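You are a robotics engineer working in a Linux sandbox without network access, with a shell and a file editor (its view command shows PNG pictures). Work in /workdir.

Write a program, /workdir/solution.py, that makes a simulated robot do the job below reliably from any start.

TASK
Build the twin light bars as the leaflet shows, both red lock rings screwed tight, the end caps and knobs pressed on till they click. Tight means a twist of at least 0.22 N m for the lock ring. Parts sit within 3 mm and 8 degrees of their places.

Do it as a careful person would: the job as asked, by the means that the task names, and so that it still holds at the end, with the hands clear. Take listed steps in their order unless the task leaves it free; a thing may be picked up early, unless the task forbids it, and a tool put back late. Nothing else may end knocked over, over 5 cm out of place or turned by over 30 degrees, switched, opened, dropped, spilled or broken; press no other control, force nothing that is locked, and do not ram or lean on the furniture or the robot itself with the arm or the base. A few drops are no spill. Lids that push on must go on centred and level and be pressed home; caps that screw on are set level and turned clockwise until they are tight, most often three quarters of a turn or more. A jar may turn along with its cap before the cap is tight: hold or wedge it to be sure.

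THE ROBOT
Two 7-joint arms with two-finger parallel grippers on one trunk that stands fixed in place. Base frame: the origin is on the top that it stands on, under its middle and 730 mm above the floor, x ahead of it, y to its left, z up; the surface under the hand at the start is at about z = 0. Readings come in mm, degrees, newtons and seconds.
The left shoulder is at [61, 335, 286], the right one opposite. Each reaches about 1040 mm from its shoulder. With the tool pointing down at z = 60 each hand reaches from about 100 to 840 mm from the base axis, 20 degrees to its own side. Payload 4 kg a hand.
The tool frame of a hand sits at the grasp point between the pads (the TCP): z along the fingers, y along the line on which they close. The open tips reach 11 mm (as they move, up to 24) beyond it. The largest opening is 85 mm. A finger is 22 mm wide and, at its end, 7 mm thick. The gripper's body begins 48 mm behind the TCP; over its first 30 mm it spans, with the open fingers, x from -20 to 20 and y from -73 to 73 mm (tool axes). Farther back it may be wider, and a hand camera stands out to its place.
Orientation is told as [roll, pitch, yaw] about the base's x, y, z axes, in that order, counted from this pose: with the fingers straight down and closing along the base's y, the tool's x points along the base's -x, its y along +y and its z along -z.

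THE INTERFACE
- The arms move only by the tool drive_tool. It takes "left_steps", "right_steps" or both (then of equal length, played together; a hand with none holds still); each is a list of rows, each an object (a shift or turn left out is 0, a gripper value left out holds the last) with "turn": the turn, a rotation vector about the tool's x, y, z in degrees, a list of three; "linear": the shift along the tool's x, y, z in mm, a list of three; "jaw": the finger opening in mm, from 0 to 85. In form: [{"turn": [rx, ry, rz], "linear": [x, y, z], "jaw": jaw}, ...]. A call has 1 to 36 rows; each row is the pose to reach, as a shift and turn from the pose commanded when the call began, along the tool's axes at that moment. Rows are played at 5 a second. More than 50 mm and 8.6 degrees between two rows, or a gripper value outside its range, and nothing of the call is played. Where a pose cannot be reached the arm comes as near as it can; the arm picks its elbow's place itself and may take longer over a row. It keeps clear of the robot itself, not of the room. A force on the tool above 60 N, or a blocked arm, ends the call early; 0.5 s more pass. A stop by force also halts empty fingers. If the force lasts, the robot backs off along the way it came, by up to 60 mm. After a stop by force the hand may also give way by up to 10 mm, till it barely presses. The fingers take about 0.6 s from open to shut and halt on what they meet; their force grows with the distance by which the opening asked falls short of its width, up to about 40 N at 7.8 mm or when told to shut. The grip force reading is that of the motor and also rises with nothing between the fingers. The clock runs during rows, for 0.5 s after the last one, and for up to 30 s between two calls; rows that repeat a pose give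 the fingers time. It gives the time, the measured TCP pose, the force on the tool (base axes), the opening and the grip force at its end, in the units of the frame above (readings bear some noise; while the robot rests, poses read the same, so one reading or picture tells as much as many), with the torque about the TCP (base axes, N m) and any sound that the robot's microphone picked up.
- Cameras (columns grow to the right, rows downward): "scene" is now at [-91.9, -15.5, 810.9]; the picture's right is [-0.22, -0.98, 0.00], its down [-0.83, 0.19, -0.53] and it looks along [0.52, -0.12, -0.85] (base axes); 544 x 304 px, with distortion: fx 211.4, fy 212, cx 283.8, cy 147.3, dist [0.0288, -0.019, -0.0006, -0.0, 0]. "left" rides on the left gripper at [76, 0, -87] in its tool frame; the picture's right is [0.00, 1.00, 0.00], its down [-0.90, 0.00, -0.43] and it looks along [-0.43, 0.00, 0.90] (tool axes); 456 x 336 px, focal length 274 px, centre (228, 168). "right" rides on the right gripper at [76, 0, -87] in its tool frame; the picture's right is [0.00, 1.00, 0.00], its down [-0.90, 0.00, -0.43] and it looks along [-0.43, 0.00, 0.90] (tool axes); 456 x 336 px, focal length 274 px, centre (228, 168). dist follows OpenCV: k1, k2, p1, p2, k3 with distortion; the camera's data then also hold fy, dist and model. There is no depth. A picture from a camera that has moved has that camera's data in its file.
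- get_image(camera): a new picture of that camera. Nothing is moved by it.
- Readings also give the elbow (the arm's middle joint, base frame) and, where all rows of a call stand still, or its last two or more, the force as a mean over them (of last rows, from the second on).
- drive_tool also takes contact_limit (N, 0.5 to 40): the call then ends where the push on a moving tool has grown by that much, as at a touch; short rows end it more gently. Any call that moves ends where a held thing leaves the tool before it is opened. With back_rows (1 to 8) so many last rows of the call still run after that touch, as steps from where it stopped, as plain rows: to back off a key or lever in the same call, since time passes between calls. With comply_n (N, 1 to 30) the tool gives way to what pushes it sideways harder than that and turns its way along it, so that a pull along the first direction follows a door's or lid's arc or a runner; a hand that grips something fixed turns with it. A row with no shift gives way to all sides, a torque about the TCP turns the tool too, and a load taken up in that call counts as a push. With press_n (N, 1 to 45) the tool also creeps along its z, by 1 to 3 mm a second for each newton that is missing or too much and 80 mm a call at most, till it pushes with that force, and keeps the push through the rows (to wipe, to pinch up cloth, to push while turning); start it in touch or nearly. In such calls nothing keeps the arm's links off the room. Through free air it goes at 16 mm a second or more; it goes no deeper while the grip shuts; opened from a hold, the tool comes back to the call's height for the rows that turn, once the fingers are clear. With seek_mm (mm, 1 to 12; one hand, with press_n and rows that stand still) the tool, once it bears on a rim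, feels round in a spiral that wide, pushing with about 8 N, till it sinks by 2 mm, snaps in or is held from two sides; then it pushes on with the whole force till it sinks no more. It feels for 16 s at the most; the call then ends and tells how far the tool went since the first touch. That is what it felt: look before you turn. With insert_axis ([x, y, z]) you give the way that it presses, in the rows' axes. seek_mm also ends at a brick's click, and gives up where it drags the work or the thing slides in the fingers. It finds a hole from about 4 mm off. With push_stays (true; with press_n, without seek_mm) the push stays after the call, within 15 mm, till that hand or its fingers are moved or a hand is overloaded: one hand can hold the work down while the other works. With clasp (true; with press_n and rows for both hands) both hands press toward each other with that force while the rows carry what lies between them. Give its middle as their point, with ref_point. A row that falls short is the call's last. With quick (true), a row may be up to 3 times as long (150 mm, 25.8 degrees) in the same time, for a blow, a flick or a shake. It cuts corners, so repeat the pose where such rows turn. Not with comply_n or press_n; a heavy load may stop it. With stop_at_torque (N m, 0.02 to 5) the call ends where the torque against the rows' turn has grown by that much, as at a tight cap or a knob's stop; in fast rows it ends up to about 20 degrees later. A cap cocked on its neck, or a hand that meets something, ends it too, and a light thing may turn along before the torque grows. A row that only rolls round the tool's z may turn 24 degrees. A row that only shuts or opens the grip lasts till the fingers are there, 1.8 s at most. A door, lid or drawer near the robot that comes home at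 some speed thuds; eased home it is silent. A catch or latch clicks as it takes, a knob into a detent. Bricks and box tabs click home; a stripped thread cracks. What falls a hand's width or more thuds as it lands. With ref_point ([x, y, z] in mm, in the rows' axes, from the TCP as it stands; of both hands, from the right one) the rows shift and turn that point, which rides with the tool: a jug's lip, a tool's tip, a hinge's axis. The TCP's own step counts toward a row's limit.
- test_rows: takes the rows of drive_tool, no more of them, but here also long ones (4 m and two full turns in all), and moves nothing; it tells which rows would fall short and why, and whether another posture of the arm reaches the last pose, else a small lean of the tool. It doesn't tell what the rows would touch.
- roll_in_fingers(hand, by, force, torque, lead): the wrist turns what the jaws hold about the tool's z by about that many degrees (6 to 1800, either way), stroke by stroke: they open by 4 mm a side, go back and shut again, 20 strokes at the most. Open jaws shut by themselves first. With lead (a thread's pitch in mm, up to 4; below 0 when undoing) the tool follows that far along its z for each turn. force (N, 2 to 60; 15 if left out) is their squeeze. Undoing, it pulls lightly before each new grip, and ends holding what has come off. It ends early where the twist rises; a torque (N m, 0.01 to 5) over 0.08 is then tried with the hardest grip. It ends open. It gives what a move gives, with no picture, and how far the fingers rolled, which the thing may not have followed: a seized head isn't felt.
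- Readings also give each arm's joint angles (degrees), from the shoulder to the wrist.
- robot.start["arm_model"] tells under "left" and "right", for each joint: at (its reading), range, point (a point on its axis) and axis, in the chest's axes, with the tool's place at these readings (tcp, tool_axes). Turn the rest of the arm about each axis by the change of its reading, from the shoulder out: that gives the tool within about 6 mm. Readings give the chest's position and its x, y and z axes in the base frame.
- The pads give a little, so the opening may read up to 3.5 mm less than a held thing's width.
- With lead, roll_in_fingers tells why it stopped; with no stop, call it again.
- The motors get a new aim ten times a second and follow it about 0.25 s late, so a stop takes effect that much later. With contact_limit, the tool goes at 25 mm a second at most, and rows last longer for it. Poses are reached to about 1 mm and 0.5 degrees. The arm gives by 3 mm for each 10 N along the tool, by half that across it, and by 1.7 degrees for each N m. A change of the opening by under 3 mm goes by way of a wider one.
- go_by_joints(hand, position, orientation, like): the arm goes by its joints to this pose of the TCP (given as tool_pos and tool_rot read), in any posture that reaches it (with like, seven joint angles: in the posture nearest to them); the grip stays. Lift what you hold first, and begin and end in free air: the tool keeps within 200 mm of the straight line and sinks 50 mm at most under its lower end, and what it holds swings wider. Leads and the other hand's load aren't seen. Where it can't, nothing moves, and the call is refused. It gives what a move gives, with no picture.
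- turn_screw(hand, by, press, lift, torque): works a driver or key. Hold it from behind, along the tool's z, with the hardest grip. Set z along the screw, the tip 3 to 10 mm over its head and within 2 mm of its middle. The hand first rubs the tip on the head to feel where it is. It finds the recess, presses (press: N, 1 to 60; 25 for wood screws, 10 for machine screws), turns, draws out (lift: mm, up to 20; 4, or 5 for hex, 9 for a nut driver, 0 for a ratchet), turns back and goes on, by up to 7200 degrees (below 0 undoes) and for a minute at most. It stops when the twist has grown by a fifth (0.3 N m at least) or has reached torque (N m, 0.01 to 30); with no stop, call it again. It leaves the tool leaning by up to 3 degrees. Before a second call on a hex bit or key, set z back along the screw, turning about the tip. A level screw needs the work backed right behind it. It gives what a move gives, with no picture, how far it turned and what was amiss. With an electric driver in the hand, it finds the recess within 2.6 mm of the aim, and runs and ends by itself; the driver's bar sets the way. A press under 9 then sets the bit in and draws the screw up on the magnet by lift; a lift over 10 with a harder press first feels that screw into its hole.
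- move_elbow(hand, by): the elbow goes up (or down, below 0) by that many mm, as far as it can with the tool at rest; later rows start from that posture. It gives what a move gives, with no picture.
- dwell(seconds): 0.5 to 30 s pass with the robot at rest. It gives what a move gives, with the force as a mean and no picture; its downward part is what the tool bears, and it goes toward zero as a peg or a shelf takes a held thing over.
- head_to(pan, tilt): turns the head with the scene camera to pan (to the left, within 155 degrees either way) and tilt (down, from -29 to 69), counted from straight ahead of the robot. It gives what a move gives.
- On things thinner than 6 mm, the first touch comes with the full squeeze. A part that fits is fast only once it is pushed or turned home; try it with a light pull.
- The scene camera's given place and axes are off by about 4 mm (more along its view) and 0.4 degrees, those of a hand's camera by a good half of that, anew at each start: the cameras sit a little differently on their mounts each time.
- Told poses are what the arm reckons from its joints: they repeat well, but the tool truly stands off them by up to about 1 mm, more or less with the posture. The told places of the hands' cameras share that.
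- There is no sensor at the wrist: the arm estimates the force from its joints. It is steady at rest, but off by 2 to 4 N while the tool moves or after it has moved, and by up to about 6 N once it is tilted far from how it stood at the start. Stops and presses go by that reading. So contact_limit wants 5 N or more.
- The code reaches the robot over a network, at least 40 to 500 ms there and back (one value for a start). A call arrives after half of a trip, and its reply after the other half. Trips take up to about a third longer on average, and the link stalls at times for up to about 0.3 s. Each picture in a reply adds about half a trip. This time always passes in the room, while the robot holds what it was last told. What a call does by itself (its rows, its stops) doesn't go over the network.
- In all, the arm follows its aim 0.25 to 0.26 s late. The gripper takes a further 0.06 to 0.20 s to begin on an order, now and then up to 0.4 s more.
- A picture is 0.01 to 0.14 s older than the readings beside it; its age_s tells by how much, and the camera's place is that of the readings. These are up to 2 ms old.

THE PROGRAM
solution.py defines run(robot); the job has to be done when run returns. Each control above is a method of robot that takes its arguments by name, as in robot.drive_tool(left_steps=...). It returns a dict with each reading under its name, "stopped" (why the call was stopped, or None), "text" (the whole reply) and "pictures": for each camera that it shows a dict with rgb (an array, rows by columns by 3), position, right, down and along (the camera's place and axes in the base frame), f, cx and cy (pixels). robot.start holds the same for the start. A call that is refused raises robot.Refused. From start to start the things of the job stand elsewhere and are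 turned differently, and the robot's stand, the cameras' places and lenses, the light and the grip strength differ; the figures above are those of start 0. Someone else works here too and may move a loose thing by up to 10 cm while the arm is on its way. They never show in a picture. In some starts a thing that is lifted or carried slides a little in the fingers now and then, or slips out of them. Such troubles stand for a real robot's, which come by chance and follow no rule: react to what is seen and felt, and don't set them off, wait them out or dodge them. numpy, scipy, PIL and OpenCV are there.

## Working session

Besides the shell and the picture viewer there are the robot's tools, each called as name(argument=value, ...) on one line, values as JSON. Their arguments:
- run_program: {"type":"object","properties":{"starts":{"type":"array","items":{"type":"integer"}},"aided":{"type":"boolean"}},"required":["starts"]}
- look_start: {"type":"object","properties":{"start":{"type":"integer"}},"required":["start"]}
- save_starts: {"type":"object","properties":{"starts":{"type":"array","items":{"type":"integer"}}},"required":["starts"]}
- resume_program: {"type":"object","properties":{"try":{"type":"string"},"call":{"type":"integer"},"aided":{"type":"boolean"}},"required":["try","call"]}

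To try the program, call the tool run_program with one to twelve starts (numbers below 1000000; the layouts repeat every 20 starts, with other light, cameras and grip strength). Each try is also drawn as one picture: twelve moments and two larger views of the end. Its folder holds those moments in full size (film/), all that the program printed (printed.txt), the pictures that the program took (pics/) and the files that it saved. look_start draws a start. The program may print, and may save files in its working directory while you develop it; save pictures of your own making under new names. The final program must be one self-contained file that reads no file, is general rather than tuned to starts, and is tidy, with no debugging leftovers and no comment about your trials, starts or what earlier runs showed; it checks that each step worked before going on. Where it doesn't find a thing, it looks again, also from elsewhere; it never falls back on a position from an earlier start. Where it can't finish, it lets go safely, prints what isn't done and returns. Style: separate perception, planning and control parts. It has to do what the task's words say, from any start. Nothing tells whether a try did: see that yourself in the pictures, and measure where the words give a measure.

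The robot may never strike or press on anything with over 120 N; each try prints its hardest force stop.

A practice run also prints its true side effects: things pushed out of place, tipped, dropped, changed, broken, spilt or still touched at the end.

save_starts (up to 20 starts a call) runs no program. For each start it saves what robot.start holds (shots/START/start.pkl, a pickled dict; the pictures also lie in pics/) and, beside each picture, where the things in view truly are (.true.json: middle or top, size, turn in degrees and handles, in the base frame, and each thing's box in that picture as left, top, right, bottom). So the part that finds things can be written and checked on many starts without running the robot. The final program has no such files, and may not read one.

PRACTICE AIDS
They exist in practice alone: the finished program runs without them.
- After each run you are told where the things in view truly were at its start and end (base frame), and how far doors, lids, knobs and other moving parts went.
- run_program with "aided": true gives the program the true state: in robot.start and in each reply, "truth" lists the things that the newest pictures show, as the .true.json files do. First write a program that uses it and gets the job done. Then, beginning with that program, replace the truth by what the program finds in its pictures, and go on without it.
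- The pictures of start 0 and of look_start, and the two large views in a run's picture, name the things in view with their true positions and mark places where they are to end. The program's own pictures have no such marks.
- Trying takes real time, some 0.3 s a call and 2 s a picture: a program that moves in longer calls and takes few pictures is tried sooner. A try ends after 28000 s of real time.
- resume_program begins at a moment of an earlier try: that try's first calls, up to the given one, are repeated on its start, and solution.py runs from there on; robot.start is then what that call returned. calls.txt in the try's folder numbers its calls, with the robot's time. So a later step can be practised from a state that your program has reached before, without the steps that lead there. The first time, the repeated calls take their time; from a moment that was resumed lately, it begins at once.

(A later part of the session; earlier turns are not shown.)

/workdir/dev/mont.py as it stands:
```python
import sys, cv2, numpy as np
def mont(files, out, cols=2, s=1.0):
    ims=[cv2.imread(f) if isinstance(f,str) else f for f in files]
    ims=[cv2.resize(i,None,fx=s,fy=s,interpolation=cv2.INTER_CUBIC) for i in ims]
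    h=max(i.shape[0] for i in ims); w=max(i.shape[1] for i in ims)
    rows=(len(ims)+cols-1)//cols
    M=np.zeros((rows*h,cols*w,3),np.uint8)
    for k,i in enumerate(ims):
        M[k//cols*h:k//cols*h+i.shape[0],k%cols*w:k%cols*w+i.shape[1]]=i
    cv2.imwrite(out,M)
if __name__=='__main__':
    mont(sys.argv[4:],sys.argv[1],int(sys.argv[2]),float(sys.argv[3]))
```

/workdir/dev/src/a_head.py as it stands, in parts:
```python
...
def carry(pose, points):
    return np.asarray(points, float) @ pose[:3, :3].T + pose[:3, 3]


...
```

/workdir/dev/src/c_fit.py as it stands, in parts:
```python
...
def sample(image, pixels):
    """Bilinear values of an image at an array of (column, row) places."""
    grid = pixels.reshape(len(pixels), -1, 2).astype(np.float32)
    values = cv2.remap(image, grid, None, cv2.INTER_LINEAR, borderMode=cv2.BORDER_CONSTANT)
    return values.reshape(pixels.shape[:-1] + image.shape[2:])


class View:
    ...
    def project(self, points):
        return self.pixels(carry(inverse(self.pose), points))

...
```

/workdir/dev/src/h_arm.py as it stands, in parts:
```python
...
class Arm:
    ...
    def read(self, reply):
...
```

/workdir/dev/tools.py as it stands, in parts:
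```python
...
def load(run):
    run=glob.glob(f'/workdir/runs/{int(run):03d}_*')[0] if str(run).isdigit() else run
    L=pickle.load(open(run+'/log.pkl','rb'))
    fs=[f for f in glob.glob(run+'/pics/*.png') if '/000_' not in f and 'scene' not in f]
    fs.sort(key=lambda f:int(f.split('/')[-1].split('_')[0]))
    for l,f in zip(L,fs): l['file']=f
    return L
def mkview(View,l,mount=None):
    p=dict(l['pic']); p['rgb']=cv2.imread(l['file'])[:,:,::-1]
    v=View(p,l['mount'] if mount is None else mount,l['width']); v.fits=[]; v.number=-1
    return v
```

```bash
cd /workdir/dev; cat src/f_reach.py src/h_arm.py src/z_dev.py kit0.py tools.py
```

```text
# =============================================================================
# Planning
# =============================================================================

SIDES = {"left": 1, "right": -1}
SHOULDER = np.array([60.0, 330, 286])
UPPER_ARM, FOREARM, WRIST_TO_TCP = 421.0, 314.5, 309.5


def tool_pose(x, y, z, yaw, tilt=0.0):
    """The tool pointing down, then tilted about its closing line (camera upward)."""
    return upright(x, y, z, yaw) @ pose_of(turn=(0, tilt, 0)) @ DOWN


def shoulder_of(side):
    return SHOULDER * (1, SIDES[side], 1)


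def wrist_of(tool):
    return tool[:3, 3] - WRIST_TO_TCP * tool[:3, 2]


def elbow_circle(side, tool):
    """The middle of the circle that the elbow can be on, and its radii upward and outward."""
    line = wrist_of(tool) - shoulder_of(side)
    span = np.clip(length(line), 150, 730)
    line /= length(line)
    along = (UPPER_ARM ** 2 - FOREARM ** 2 + span ** 2) / (2 * span)
    sideways = np.cross((0, 0, 1), line)
    sideways *= np.sqrt(UPPER_ARM ** 2 - along ** 2) / length(sideways)
    return shoulder_of(side) + along * line, np.cross(line, sideways), SIDES[side] * sideways


def posture(side, tool, swivel):
    """The elbow's place and the wrist's bend and roll, with the elbow swung out by swivel."""
    middle, up, out = elbow_circle(side, tool)
    elbow = middle + np.cos(np.radians(swivel)) * up + np.sin(np.radians(swivel)) * out
    forearm = (wrist_of(tool) - elbow) @ tool[:3, :3]
    bend = np.arctan2(length(forearm[:2]), forearm[2])
    return elbow, np.degrees(bend), -SIDES[side] * np.degrees(np.arctan2(forearm[1], forearm[0]))


def lean_and_yaw(tool):
    """Splits a tool's orientation into a turn about the vertical and a lean after it."""
    axis = np.cross(tool[:3, 2], (0, 0, 1))
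    lean = axis / (length(axis) + 1e-12) * lean_of(tool @ DOWN)
    return lean, yaw_of(pose_of(turn=-lean) @ tool @ DOWN)


def line_between(start, goal, stride, full_turns=0):
    """Poses from start to goal, at most a stride and a row's turn apart."""
    (lean, yaw), (end_lean, end_yaw) = lean_and_yaw(start), lean_and_yaw(goal)
    shift, turn = goal[:3, 3] - start[:3, 3], wrapped(end_yaw - yaw) + 360 * full_turns
    count = int(max(length(shift) / stride, (abs(turn) + length(end_lean - lean)) / 8.3)) + 1
    return [pose_of(start[:3, 3] + share * shift, lean + share * (end_lean - lean)) @ upright(yaw=yaw + share * turn) @ DOWN
            for share in np.arange(1, count + 1) / count]


def route_between(side, start, goal, swivel, roll):
    """A way to the goal that keeps the wrist off its stops and goes round the arm's own column."""
    def end_roll(poses):
        rolls = [roll] + [posture(side, pose, swivel)[2] for pose in poses]
        return abs(np.unwrap(rolls, period=360)[-1])

    def radial(pose):
        return (wrist_of(pose) - shoulder_of(side)) * (1, 1, 0)

    least = min(length(radial(start)), length(radial(goal)), 290)
    routes = [[shifted(pose, radial(pose) * max(least / length(radial(pose)) - 1, 0))
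               for pose in line_between(start, goal, 32, turns)] for turns in (0, 1, -1)]
    return min(routes, key=end_roll)


# =============================================================================
# Control
# =============================================================================


class Setback(Exception):
    """A step did not go as planned."""


class Arm:
    """One arm with its gripper and its camera."""

    def __init__(self, robot, side):
        self.robot, self.side = robot, side
        self.mount = CAMERA_MOUNT
        self.sounds = []
        self.read(robot.start)
        self.aim = self.pose

    def read(self, reply):
        def reading(name):
            return np.array(reply[f"{self.side}_{name}"], float)

        turn = Rotation.from_euler("xyz", reading("tool_rot"), degrees=True).as_rotvec(degrees=True)
        self.pose = pose_of(reading("tool_pos"), turn) @ DOWN
        self.opening, self.force = float(reading("width")), reading("ft_force")
        self.roll, self.elbow = reading("joint angles")[6], reading("elbow")
        middle, up, out = elbow_circle(self.side, self.pose)
        self.swivel = np.degrees(np.arctan2((self.elbow - middle) @ out, (self.elbow - middle) @ up))
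        self.sounds += [line[6:].strip() for line in reply["text"].splitlines() if line.startswith("heard:")]
        self.reply = reply  #DEV
        return reply["stopped"]

    def rows(self, poses, **more):
        steps = [inverse(self.aim) @ pose for pose in poses]
        return {f"{self.side}_steps": [{"linear": step[:3, 3].tolist(), "turn": turn_of(step).tolist(), **more}
                                       for step in steps]}

    def drive(self, poses, jaw=None, **options):
        """Plays the poses as rows, and gives the reason if that was stopped."""
        for first in range(0, len(poses), 36):
            part = poses[first:first + 36]
            rows = self.rows(part) if jaw is None else self.rows(part, jaw=float(jaw))
            stopped = self.read(self.robot.drive_tool(**rows, **options))
            miss = inverse(part[-1]) @ self.pose
            short = length(miss[:3, 3]) > 3 or length(turn_of(miss)) > 1.5
            self.aim = self.pose if stopped or short else part[-1]
            if stopped or short:
                return stopped or "the arm fell short"
        return None

    def look(self, tag=""):
        reply = self.robot.get_image(camera=self.side)
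        view = View(reply["pictures"][self.side], self.mount, self.opening)
        record(self, reply, view, tag)  #DEV
        return view


import pickle, time
LOG=[]
np.set_printoptions(precision=1,suppress=True,linewidth=200)
def record(arm,reply,view,tag):
    p=dict(reply['pictures'][arm.side]); p['rgb']=None
    view.number=len(LOG); view.fits=[]
    LOG.append(dict(tag=tag,side=arm.side,pic=p,mount=arm.mount,width=arm.opening,truth=reply.get('truth'),fits=view.fits))
def dump(): pickle.dump(LOG,open('log.pkl','wb'))
H=28
PL=Shape([Solid('black',rectangle(259,89.2,1.4),rectangle(259,89.2,26.7),rectangle(256.4,86.6,H))]
 +[b for x in (-95,95) for b in (turned_body('white',(13.65,H),(13.65,39.8),at=(x,0)),square_body('brass',(5.9,39.8),(5.9,45.3),(3.6,47),at=(x,0)))]
 +[turned_body('metal',(3,H),(3,37.5),(2,39),at=(x,-25)) for x in (-28,28)],
 [circle(12.7,H,(-28,-25)),circle(12.7,H,(28,-25)),rectangle(56.6,36.6,H,(0,17))])
SH=dict(stick=Shape([turned_body('k',(14,0),(14,16)),square_body('m',(15.2,16),(15.2,91.6),(11.2,95.8)),square_body('b',(8,95.8),(8,105.5),(4.6,108))]),
adapter=Shape([turned_body('k',(12.9,0),(12.9,3.1)),turned_body('m',(10.5,3.1),(10.5,12.6),(9.4,14)),square_body('b',(8,14),(8,23.6),(4.8,26))]),
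ring=Shape([turned_body('k',(18.8,0),(18.8,16))],[circle(10.8,16)]),
battery=Shape([Solid('y',rectangle(51,31,0),rectangle(56,36,2.8),rectangle(56,36,28.7),rectangle(53.4,33.4,30))]),
knob=Shape([turned_body('k',(10,0),(10,15.2),(9.2,16))]),cap=Shape([turned_body('k',(14,0),(14,16),(11,19))]),
tube=Shape([turned_body('k',(14,0),(14,78.5))],[circle(11,78.5)]))
import sys,pickle,glob; sys.path.insert(0,'/workdir/dev')
from mont import mont
import numpy as np, cv2
np.set_printoptions(precision=2,suppress=True,linewidth=170)
def overlay(view,items,s=5,size=None,g=0.65,label=None,centre=None):
    """items: (shape, pose)"""
    P=[view.outline(sh,np.linalg.inv(view.pose)@po)[1] for sh,po in items]
    A=np.vstack(P) if P else np.zeros((0,2))
    im=view.rgb
    if size is None: x0=y0=0; h,w=im.shape[:2]
    else:
        w,h=size; c=((A.min(0)+A.max(0))/2 if centre is None else np.array(centre)); c=np.clip(c,0,im.shape[1::-1]); x0,y0=int(c[0]-w/2),int(c[1]-h/2)
    im=np.pad(im,((400,400),(400,400),(0,0)))[400+y0:400+y0+h,400+x0:400+x0+w,::-1]
    im=cv2.resize((255*(im/255.)**g).astype('u1'),None,fx=s,fy=s,interpolation=cv2.INTER_CUBIC)
    for p in A:
        q=(p-[x0,y0]+.5)*s-.5
        if np.abs(q).max()<1e4: cv2.circle(im,(int(round(q[0])),int(round(q[1]))),1 if s>2 else 0,(0,255,0),-1)
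    if label: cv2.putText(im,label,(3,14),0,0.5,(0,255,255),1)
    return im
def load(run):
    run=glob.glob(f'/workdir/runs/{int(run):03d}_*')[0] if str(run).isdigit() else run
    L=pickle.load(open(run+'/log.pkl','rb'))
    fs=[f for f in glob.glob(run+'/pics/*.png') if '/000_' not in f and 'scene' not in f]
    fs.sort(key=lambda f:int(f.split('/')[-1].split('_')[0]))
    for l,f in zip(L,fs): l['file']=f
    return L
def mkview(View,l,mount=None):
    p=dict(l['pic']); p['rgb']=cv2.imread(l['file'])[:,:,::-1]
    v=View(p,l['mount'] if mount is None else mount,l['width']); v.fits=[]; v.number=-1
    return v
```

```bash
cd /workdir/dev; cat mech.py surv.py t1.py
```

```text
mount=CAMERA_MOUNT@pose_of((.52,.96,2.41),(-.08,.15,-.25))
def T(a):
    m=np.eye(4); m[:3,:3]=a.cR; m[:3,3]=a.cp; return m
def view(a,tag):
    shot(a,tag); return View(LOG[-1]['pic'],mount,a.width)
def mv(a,m,**k): return a.move(m[:3,3],m[:3,:3],**k)
def rep(tag,a,o,z): print('  ',tag,'dz %.1f'%(a.pos[2]-z),a.pos,a.force,o['left_moment'],a.width,o['stopped'],extra(o))
def run(robot):
    np.set_printoptions(precision=2,suppress=True)
    L=Arm(robot,'left'); Rr=Arm(robot,'right'); Rr.move([330,-480,330])
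    pl=upright(345.6,-10.4,0,-89.85)
    for name,x,y,yaw,z,jaw,seat,enter,pyaw in [('battery',209,56,135,38,58,(0,17,8),20,90),('knob',199,-25,0,27,40,(-28,-25,28),11,0),('adapter',382,173,19,28.5,45,(-95,0,40),7,0),('ring',449,124,0,25,60,(-95,0,31),23,180),
        ('stick',248,175,14,95,45,(-95,0,54),12,0),('tube',463,-26,0,75,48,(-95,0,70),80,0),('stick',108,-153,193,95,45,(-95,0,150),12,0),('tube',437,-92,0,75,48,(-95,0,166),80,0),('cap',254,-98,0,27,48,(-95,0,246),12,0)]:
        sh=SH[name]; print(name)
        L.move([*L.cp[:2],max(L.cp[2],200)]); L.go([x,y,L.cp[2]],yaw,jaw=jaw); L.move([x,y,z+45],hold=1)
        w=view(L,name+' above'); p,s=fit_pose([w],sh,upright(x,y,0,yaw),[3,3,0,0,0,3 if name in('stick','adapter','battery') else 0]); print('  seen',p[:3,3],yaw_of(p),s)
        g=raised(p,z)@DOWN; mv(L,g@inverse(w.tool)@T(L),v=10); L.grip(0)
        held=inverse(g)@p
        goal=lambda: pl@upright(*seat,pyaw+90)@inverse(held)
        up=max(200,goal()[2,3]+enter+50,z+130)
        L.move([*L.cp[:2],up]); L.go([*goal()[:2,3],up],pyaw); mv(L,raised(goal(),enter+45),hold=1)
        w=view(L,name+' hover')
        h,s=fit_pose([w],sh,w.tool@held,[2,.2,.3,.1,.2,3 if name=='adapter' else 0]); d=inverse(w.tool@held)@h; print('  held',d[:3,3],turn_of(d),s); held=inverse(w.tool)@h
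        w.cover([carry(h,sh.corners)])
        pl,s=fit_pose([w],PL,pl,[3,3,0,0,0,2]); print('  plinth',pl[:3,3],yaw_of(pl),s)
        G=goal()@inverse(w.tool)@T(L); z0=goal()[2,3]
        o=mv(L,raised(G,enter+4),v=10,hold=1); rep('over',L,o,z0); w=view(L,name+' over'); print('   err',w.tool[:2,3]-goal()[:2,3])
        o=mv(L,raised(G,-8),v=1.5 if enter<30 else 2.6,contact_limit=8); rep('down',L,o,z0); view(L,name+' down')
        if name=='ring':
            o=robot.roll_in_fingers(hand='left',by=1500,force=25,torque=0.3,lead=2); L.take(o); L.sync(); rep('roll',L,o,z0); print(o['left_tool_rot'],[k for k in o if not k.startswith(('left','right'))])
        else:
            for f in ((10,20,30) if name in('knob','cap','battery') else (10,)):
                o=robot.drive_tool(left_steps=[{}]*8,press_n=f); L.take(o); L.sync(); rep('press %d'%f,L,o,z0)
        view(L,name+' pressed')
        o=L.grip(L.width+8); rep('open',L,o,z0); L.sync()
        o=L.move(L.cp+[0,0,60],v=15); L.sync(); view(L,name+' left')
    pickle.dump(LOG,open('log.pkl','wb'))
def run(robot):
    arms={s:Arm(robot,s) for s in SIDES}
    def go(a,x,y,z,yaw,tilt=0,m=True):
        k=SIDES[a.side] if m else 1; g=tool_pose(x,k*y,z,k*yaw,tilt)
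        r=route_between(a.side,a.aim,g,a.swivel,a.roll); st=a.drive(r+r[-1:])
        if st: print(a.side,x,y,z,yaw,st,a.pose[:3,3],'swivel %.0f roll %.0f'%(a.swivel,a.roll),np.array(posture(a.side,a.pose,a.swivel)[1:]),a.reply[a.side+'_joint angles'][5])
    go(arms['right'],340,470,330,40)
    for a in arms.values():
        for p in [(430,250,300,0),(290,110,300,0),(380,170,300,80),(260,240,300,110),(250,90,300,165)]:
            go(a,*p); a.look('survey')
        for yaw in (180,270,90):
            go(a,340,0,160,yaw); a.look('calib')
        go(a,340,0,300,60)
        if a.side=='right':
            if abs(robot.start['left_tool_pos'][0]-451.5)<1:
                go(a,350,200,330,-90,-64); b=arms['left']
                for yaw,jaw in ((0,85),(90,85),(90,30),(270,30)):
                    go(b,350,60,230,yaw); b.drive([b.aim]*2,jaw); a.look('hand'); LOG[-1]['b']=b.pose
                go(b,340,470,330,40)
        go(a,340,470,330,40)
    dump()
from tools import *
for f in ['a_head','b_kit','c_fit']: exec(open(f'/workdir/dev/src/{f}.py').read())
P=pickle.load(open('/workdir/runs/004_start8/log.pkl','rb'))
H=25
slab=Solid('black',rectangle(260,90,0),rectangle(260,90,H-2),rectangle(256,86,H))
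def stud(x): return [turned_body('white',(14,H),(14,39),at=(x,0)),square_body('brass',(6,39),(6,45.5),(4,47),at=(x,0))]
def shaft(x): return [turned_body('metal',(3,H),(3,H+10),(2.2,H+11),at=(x,-26))]
marks=[circle(12.8,H,(-28,-26)),circle(12.8,H,(28,-26)),rectangle(57,37,H,(0,17))]
pl=Shape([slab]+stud(-96)+stud(96)+shaft(-28)+shaft(28),marks)
views=[View(l['pic'],CAMERA_MOUNT,l['width']) for l in P]
p0=upright(345,-10,0,-90)
f=lambda v,view: inverse(view.tool@CAMERA_MOUNT@pose_of(v[:3],v[3:6]))@p0@upright(v[6],v[7],0,v[8])
v,sup=fit_edges(views,pl,f,[3,3,3,.5,.5,.5,5,5,3],reaches=(8,6,4,3,2,2,1.5,1.5))
print(v,sup)
mount=CAMERA_MOUNT@pose_of(v[:3],v[3:6]); pose=p0@upright(v[6],v[7],0,v[8]); np.save('/tmp/mount8.npy',mount)
views=[View(l['pic'],mount,l['width']) for l in P]
for w in views:
    q,s=fit_pose([w],pl,pose,[5,5,5,0,0,3]); print(q[:3,3],round(yaw_of(q),2),round(s,2))
tiny=square_body('x',(.1,-5),(.1,-4))
def dims(name,make,x0):
    from scipy.optimize import least_squares
    x=np.array(x0,float)
    for it,reach in enumerate((4,3,2,1.5,1.5)):
        sh=make(*x); pairs=[w.match(sh,inverse(w.pose)@pose,reach) for w in views]
        from scipy.spatial import cKDTree
        T=cKDTree(sh.points); idx=[T.query(p[0])[1] if len(p[0]) else np.zeros(0,int) for p in pairs]
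        J=[]
        for k in range(len(x)):
            a=make(*(x+1e-4*np.eye(len(x))[k])).points
            J.append((a-sh.points)/1e-4 if a.shape==sh.points.shape else (sh.points-make(*(x-1e-4*np.eye(len(x))[k])).points)/1e-4)
        J=np.array(J)
        def res(d):
            pts=sh.points+np.tensordot(d,J,1)
            return np.concatenate([((w.project(carry(pose,pts[i]))-p[1])*p[2]).sum(1)*np.sqrt(p[3]) for w,p,i in zip(views,pairs,idx)]+[d*.05])
        r=least_squares(res,0*x,loss='soft_l1',f_scale=.3); x=x+r.x
    print(name,x,np.std(r.fun))
dims('slab',lambda a,b,h,z0,x,y:Shape([Solid('k',rectangle(a,b,z0,(x,y)),rectangle(a,b,h-2,(x,y)),rectangle(a-4,b-4,h,(x,y)))]),[260,90,25.1,0,0,0])
for sx in (-1,1):
    dims('disc',lambda r,z,x,y:Shape([tiny],[circle(r,z,(x,y))]),[12.8,25,sx*28,-26])
    dims('studtop',lambda r,z,x,y:Shape([tiny],[circle(r,z,(x,y))]),[14,39,sx*96,0])
    dims('shaft',lambda r,z,r2,x,y:Shape([turned_body('metal',(r,H),(r,z-1),(r2,z),at=(x,y))]),[3,36.2,2.2,sx*28,-26])
    dims('peg',lambda a,z0,z1,b,z2:Shape([square_body('metal',(a,z0),(a,z1),(b,z2),at=(sx*96,0))]),[6.1,39,45.5,4.1,47])
dims('well',lambda a,b,z,x,y:Shape([tiny],[rectangle(a,b,z,(x,y))]),[57,37,25,0,17])
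ims=[overlay(views[i],[(pl,pose)],2) for i in (1,4,10,11)]
for im,i in zip(ims,(1,4,10,11)): im[cv2.resize(views[i].clear,None,fx=2,fy=2)<.5,2]+=60
mont(ims,'/tmp/a.png',2)
```

```bash
cd /workdir/dev; cat mont.py; cat > /tmp/v1.py <<'E'
import sys; sys.path.insert(0,'/workdir/dev')
from tools import *
L=load('/workdir/runs/010_start0')
print([(i,l['tag'],l['side']) for i,l in enumerate(L)])
ims=[cv2.imread(l['file']) for l in L if l['tag'] in('survey','calib')]
mont(ims,'/tmp/a.png',4)
print(L[0]['truth'])
E
python3 /tmp/v1.py
```

```text
import sys, cv2, numpy as np
def mont(files, out, cols=2, s=1.0):
    ims=[cv2.imread(f) if isinstance(f,str) else f for f in files]
    ims=[cv2.resize(i,None,fx=s,fy=s,interpolation=cv2.INTER_CUBIC) for i in ims]
    h=max(i.shape[0] for i in ims); w=max(i.shape[1] for i in ims)
    rows=(len(ims)+cols-1)//cols
    M=np.zeros((rows*h,cols*w,3),np.uint8)
    for k,i in enumerate(ims):
        M[k//cols*h:k//cols*h+i.shape[0],k%cols*w:k%cols*w+i.shape[1]]=i
    cv2.imwrite(out,M)
if __name__=='__main__':
    mont(sys.argv[4:],sys.argv[1],int(sys.argv[2]),float(sys.argv[3]))
[(0, 'survey', 'left'), (1, 'survey', 'left'), (2, 'survey', 'left'), (3, 'survey', 'left'), (4, 'survey', 'left'), (5, 'calib', 'left'), (6, 'calib', 'left'), (7, 'calib', 'left'), (8, 'survey', 'right'), (9, 'survey', 'right'), (10, 'survey', 'right'), (11, 'survey', 'right'), (12, 'survey', 'right'), (13, 'calib', 'right'), (14, 'calib', 'right'), (15, 'calib', 'right'), (16, 'hand', 'right'), (17, 'hand', 'right'), (18, 'hand', 'right'), (19, 'hand', 'right')]
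[{'name': 'light bar plinth', 'centre': [318.0, -47.0, 24.0], 'size': [260.0, 90.0, 47.0], 'yaw': -90.0, 'tilt': 0, 'foot_top_z': [0.0, 47.0]}, {'name': 'foot adapter', 'centre': [468.0, 33.0, 13.0], 'size': [26.0, 26.0, 26.0], 'yaw': 54.0, 'tilt': 0, 'foot_top_z': [0.0, 26.0]}, {'name': 'light stick', 'centre': [309.0, 267.0, 54.0], 'size': [28.0, 28.0, 108.0], 'yaw': 96.0, 'tilt': 0, 'foot_top_z': [0.0, 108.0]}, {'name': 'diffuser tube', 'centre': [380.0, 193.0, 39.0], 'size': [28.0, 28.0, 78.0], 'yaw': -135.0, 'tilt': 0, 'foot_top_z': [0.0, 79.0]}, {'name': 'light stick', 'centre': [445.0, 261.0, 54.0], 'size': [28.0, 28.0, 108.0], 'yaw': -17.0, 'tilt': 0, 'foot_top_z': [0.0, 108.0]}, {'name': 'diffuser tube', 'centre': [143.0, 41.0, 39.0], 'size': [28.0, 28.0, 78.0], 'yaw': -55.0, 'tilt': 0, 'foot_top_z': [0.0, 79.0]}, {'name': 'foot adapter', 'centre': [419.0, -411.0, 13.0], 'size': [26.0, 26.0, 26.0], 'yaw': 10.0, 'tilt': 0, 'foot_top_z': [0.0, 26.0]}, {'name': 'light stick', 'centre': [318.0, -237.0, 54.0], 'size': [28.0, 28.0, 108.0], 'yaw': -17.0, 'tilt': 0, 'foot_top_z': [0.0, 108.0]}, {'name': 'diffuser tube', 'centre': [132.0, -229.0, 39.0], 'size': [28.0, 28.0, 78.0], 'yaw': 47.0, 'tilt': 0, 'foot_top_z': [0.0, 79.0]}, {'name': 'light stick', 'centre': [416.0, -77.0, 54.0], 'size': [28.0, 28.0, 108.0], 'yaw': -79.0, 'tilt': 0, 'foot_top_z': [0.0, 108.0]}, {'name': 'diffuser tube', 'centre': [469.0, -63.0, 39.0], 'size': [28.0, 28.0, 78.0], 'yaw': 138.0, 'tilt': 0, 'foot_top_z': [0.0, 79.0]}, {'name': 'battery pack', 'centre': [151.0, -155.0, 15.0], 'size': [56.0, 36.0, 30.0], 'yaw': 136.0, 'tilt': 0, 'foot_top_z': [0.0, 30.0]}, {'name': 'lock ring', 'centre': [75.0, 103.0, 8.0], 'size': [38.0, 38.0, 16.0], 'yaw': 114.0, 'tilt': 0, 'foot_top_z': [0.0, 16.0]},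 {'name': 'end cap', 'centre': [278.0, 169.0, 10.0], 'size': [28.0, 28.0, 19.0], 'yaw': 156.0, 'tilt': 0, 'foot_top_z': [0.0, 19.0]}, {'name': 'blue knob', 'centre': [194.0, 0.0, 8.0], 'size': [20.0, 20.0, 16.0], 'yaw': 28.0, 'tilt': 0, 'foot_top_z': [0.0, 16.0]}, {'name': 'lock ring', 'centre': [396.0, -222.0, 8.0], 'size': [38.0, 38.0, 16.0], 'yaw': -102.0, 'tilt': 0, 'foot_top_z': [0.0, 16.0]}]
```

View /tmp/a.png

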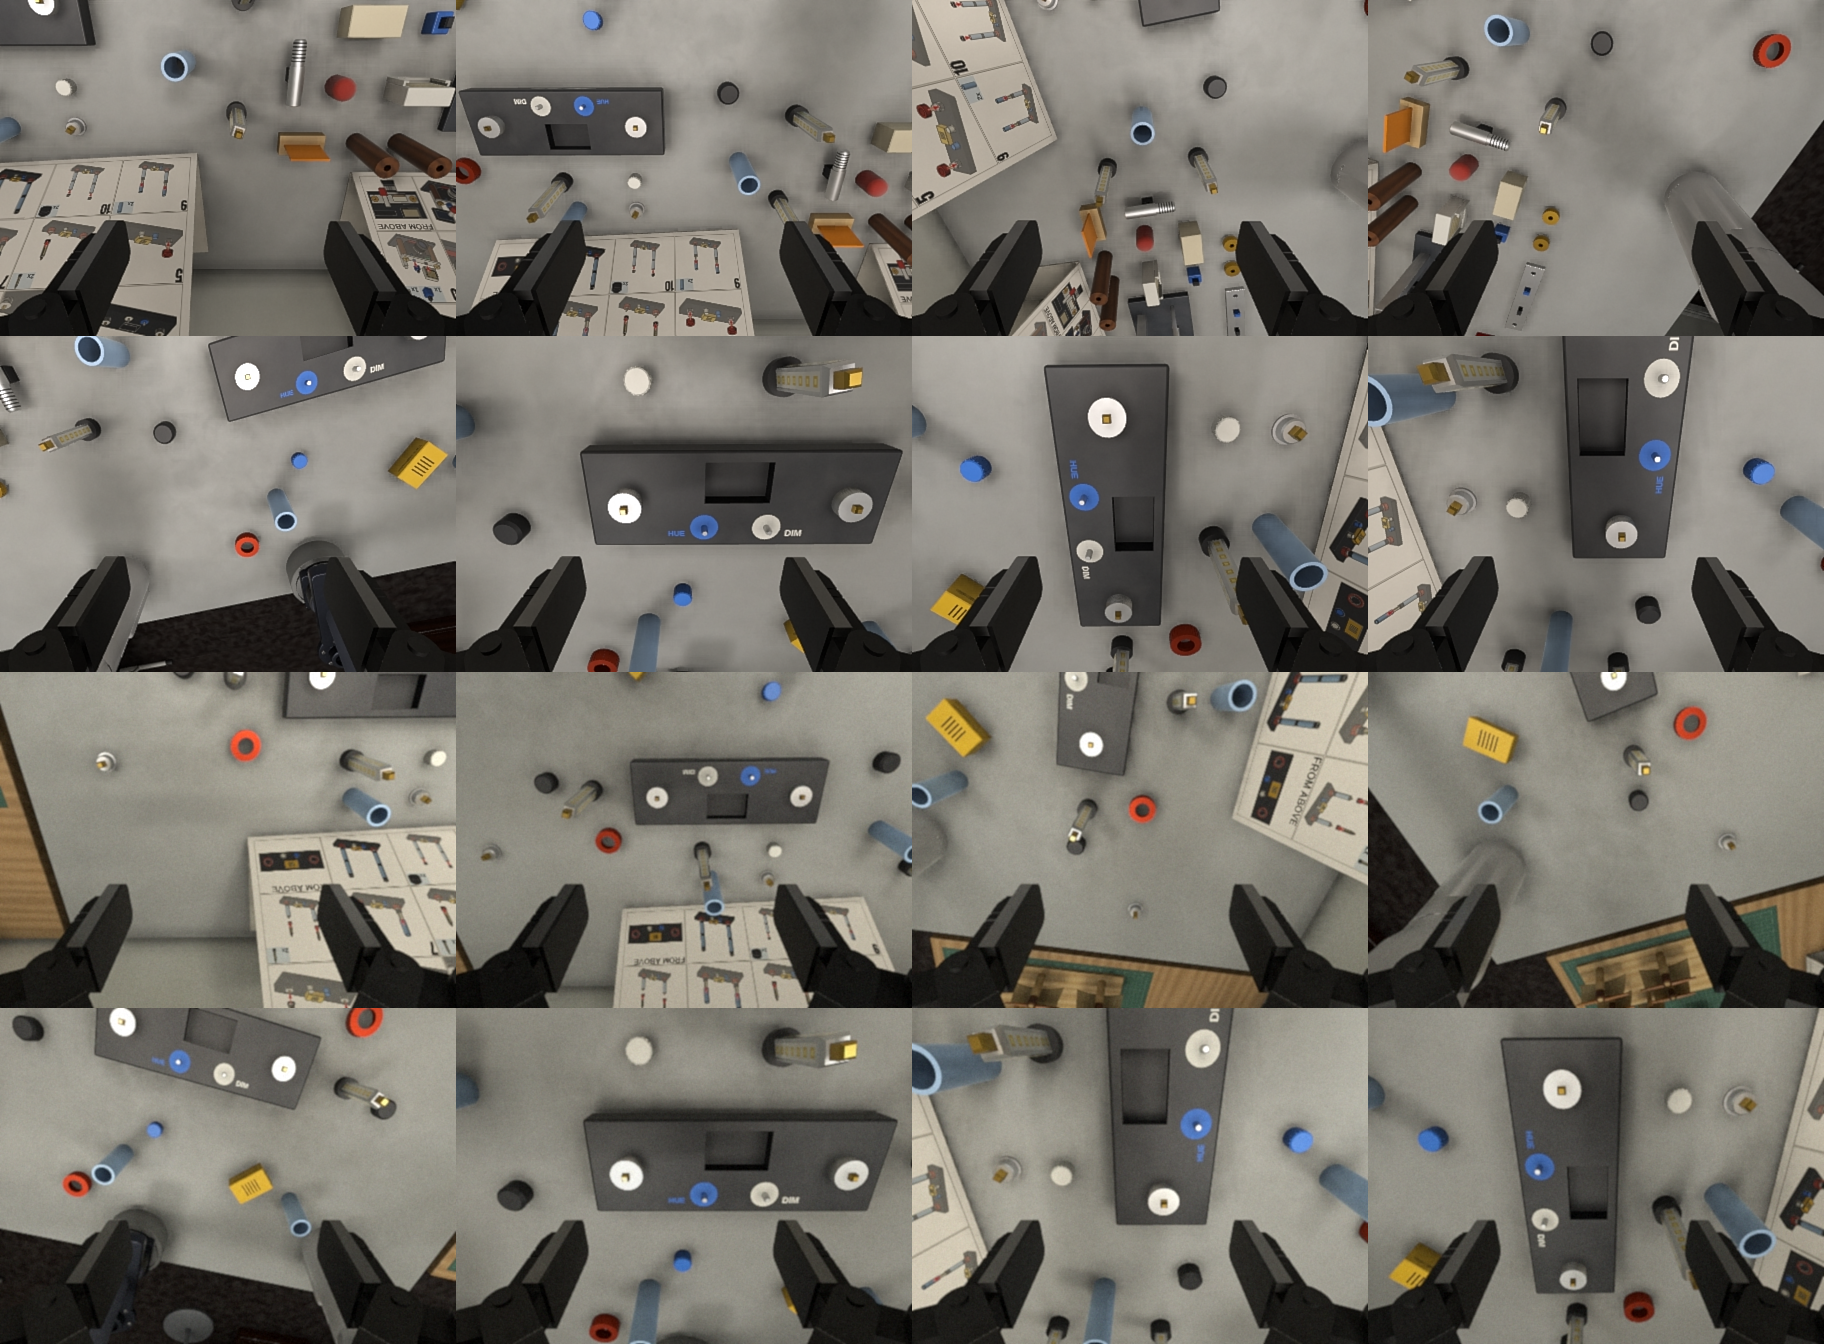

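```bash
cd /workdir/dev; cat > /tmp/v1.py <<'E'
import sys; sys.path.insert(0,'/workdir/dev')
from tools import *
ims=[]
for s in (1,2,4,6,7,11,12,16,18):
    L=load(f'/workdir/runs/010_start{s}')
    for i in (1,9):
        im=cv2.imread(L[i]['file']); cv2.putText(im,f'{s}',(5,20),0,.7,(0,255,255),2); ims.append(im)
mont(ims,'/tmp/a.png',4)
L=load('/workdir/runs/010_start0')
mont([cv2.imread(l['file']) for l in L if l['tag']=='hand'],'/tmp/b.png',2,1.6)
E
python3 /tmp/v1.py
```

```text
(no output)
```

View /tmp/a.png

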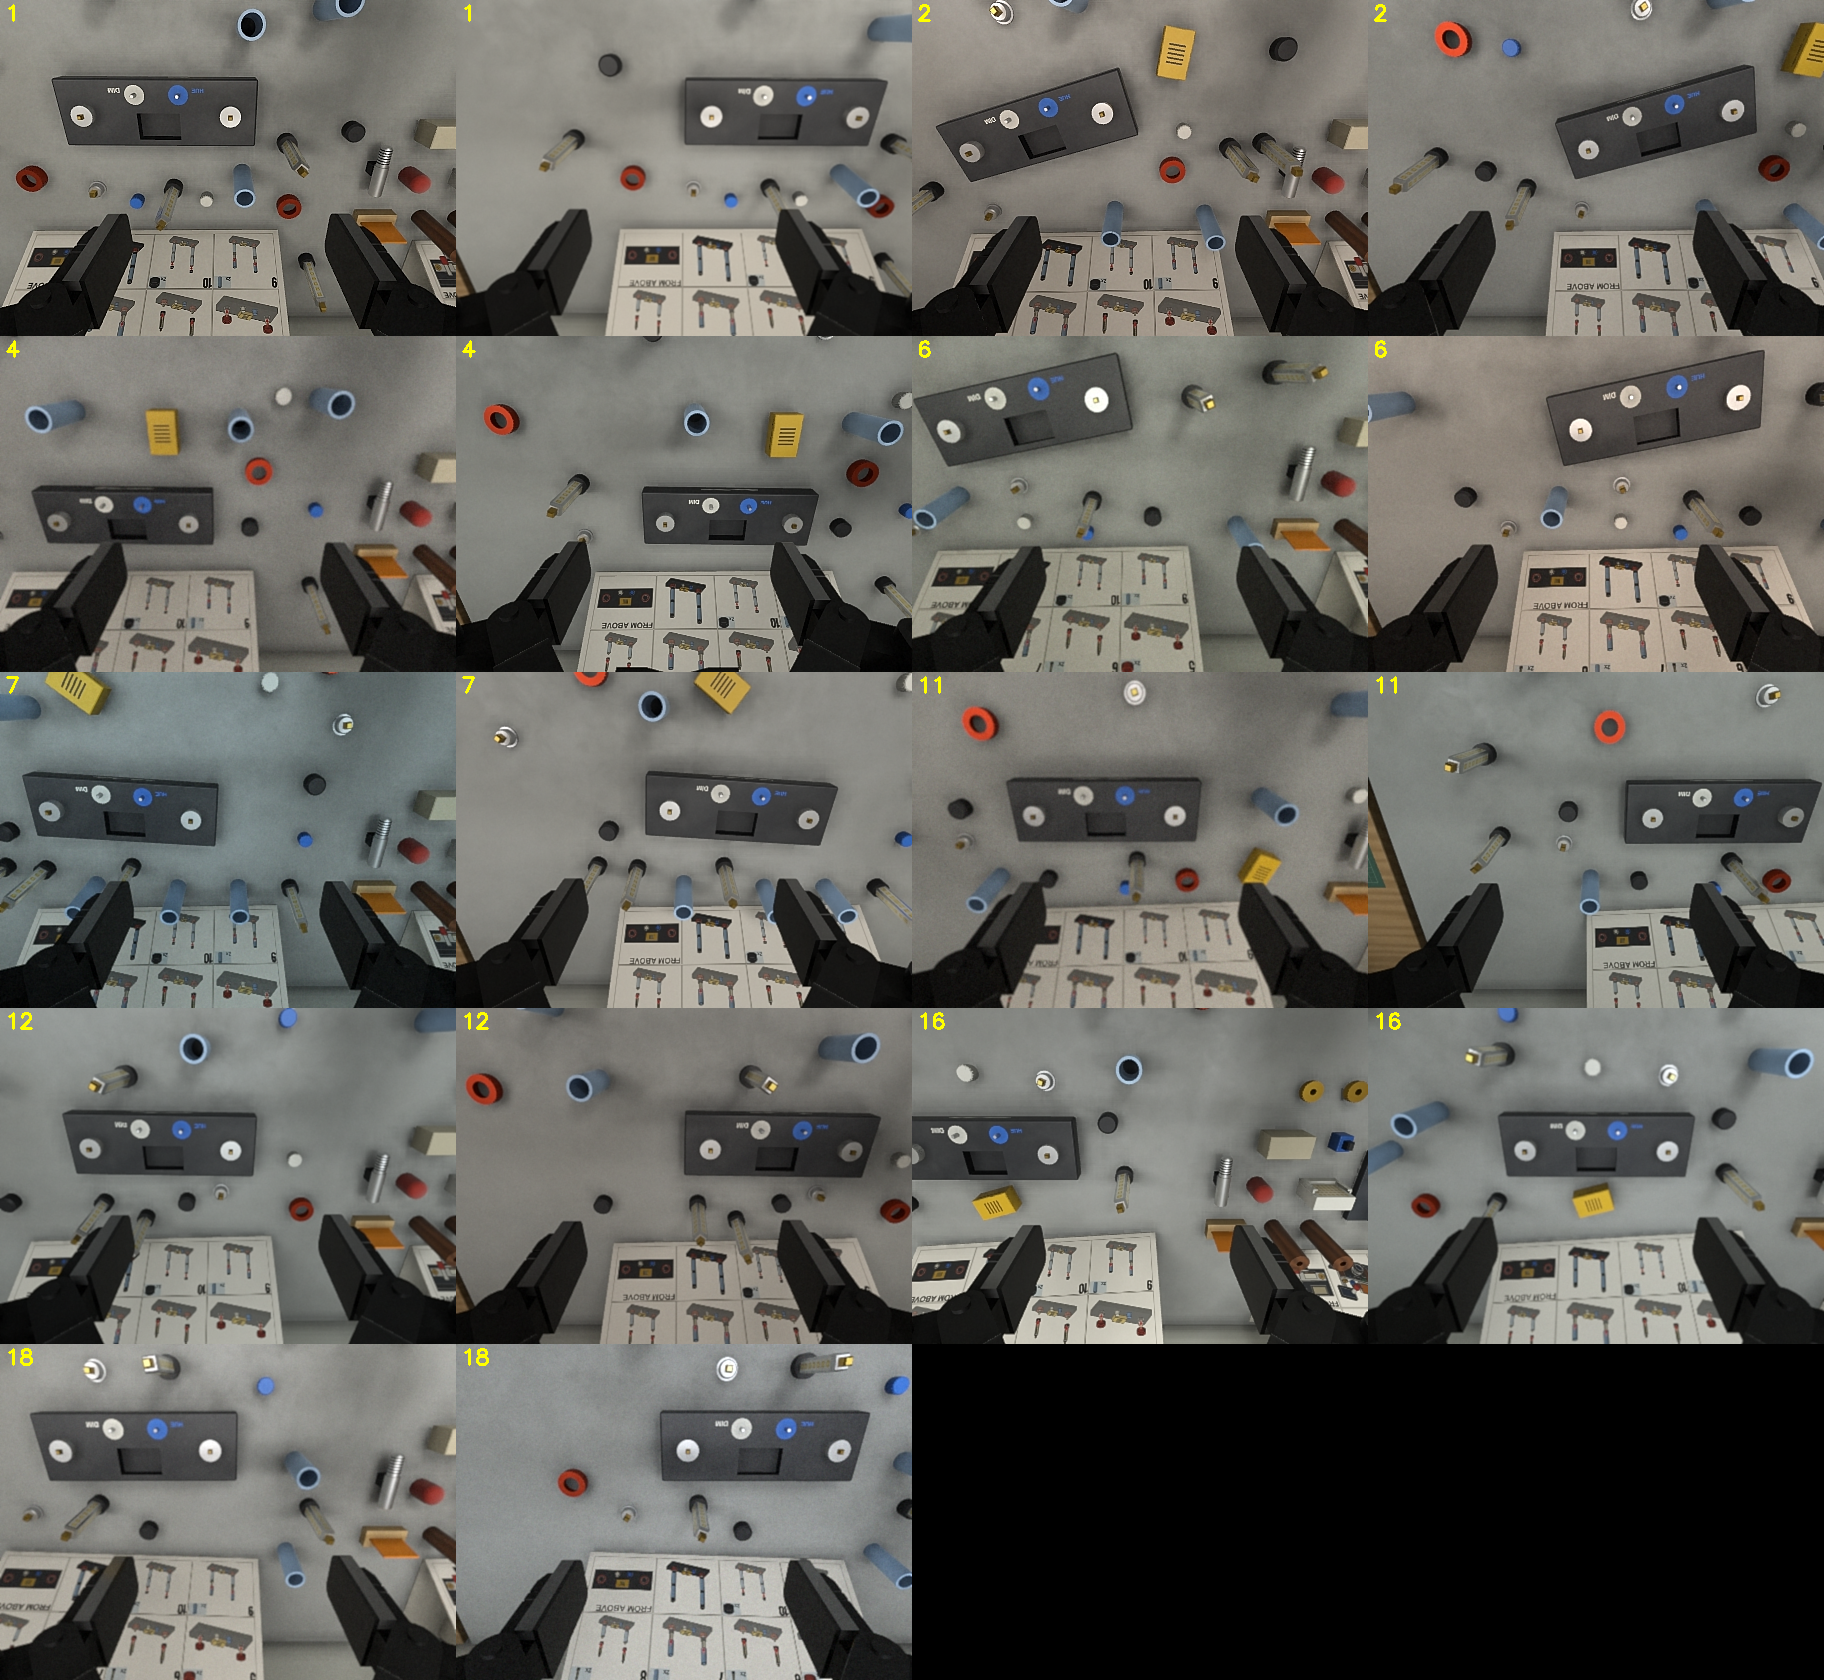

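View /tmp/b.png

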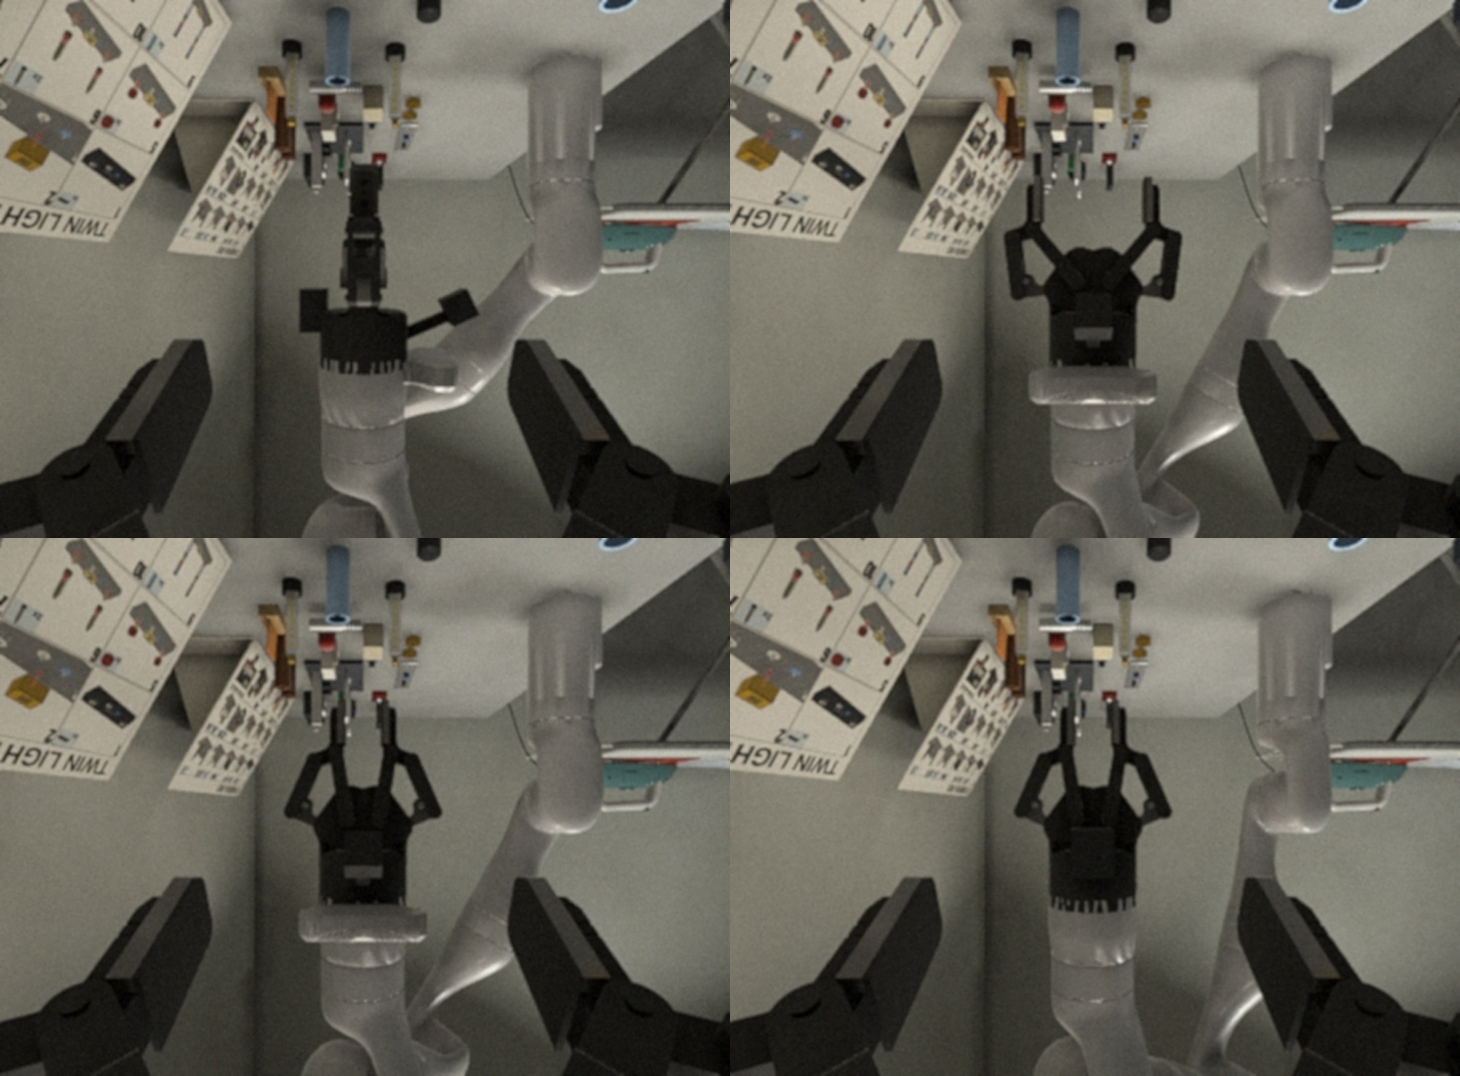

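```bash
cd /workdir/dev; cat > /tmp/v2.py <<'E'
import sys; sys.path.insert(0,'/workdir/dev')
from tools import *
for f in ['a_head','b_kit','c_fit']: exec(open(f'/workdir/dev/src/{f}.py').read())
L=[l for l in load('/workdir/runs/010_start0') if l['tag']=='hand']
ims=[]
for k,l in enumerate(L):
    v=mkview(View,l); b=l['b']
    # rectify on the tool's mid plane
    S=2.5
    u=np.arange(-120,120,1/S); z=np.arange(-230,40,1/S)
    U,Z=np.meshgrid(u,z)
    P=np.stack([U,0*U,Z],-1) if k==0 else np.stack([0*U,U,Z],-1)
    im=sample(v.rgb,v.project(carry(b,P)))
    im=(255*(im/255)**.5).astype('u1')[:,:,::-1].copy()
    for x in range(-120,120,20):
        cv2.line(im,(int((x+120)*S),0),(int((x+120)*S),2000),(0,200,0),1); cv2.putText(im,str(x),(int((x+120)*S),12),0,.4,(0,0,255))
    for x in range(-220,40,20):
        cv2.line(im,(0,int((x+230)*S)),(2000,int((x+230)*S)),(0,200,0),1); cv2.putText(im,str(x),(0,int((x+230)*S)),0,.4,(0,0,255))
    ims.append(im)
mont(ims[:3],'/tmp/a.png',3)
E
python3 /tmp/v2.py
```

```text
(no output)
```

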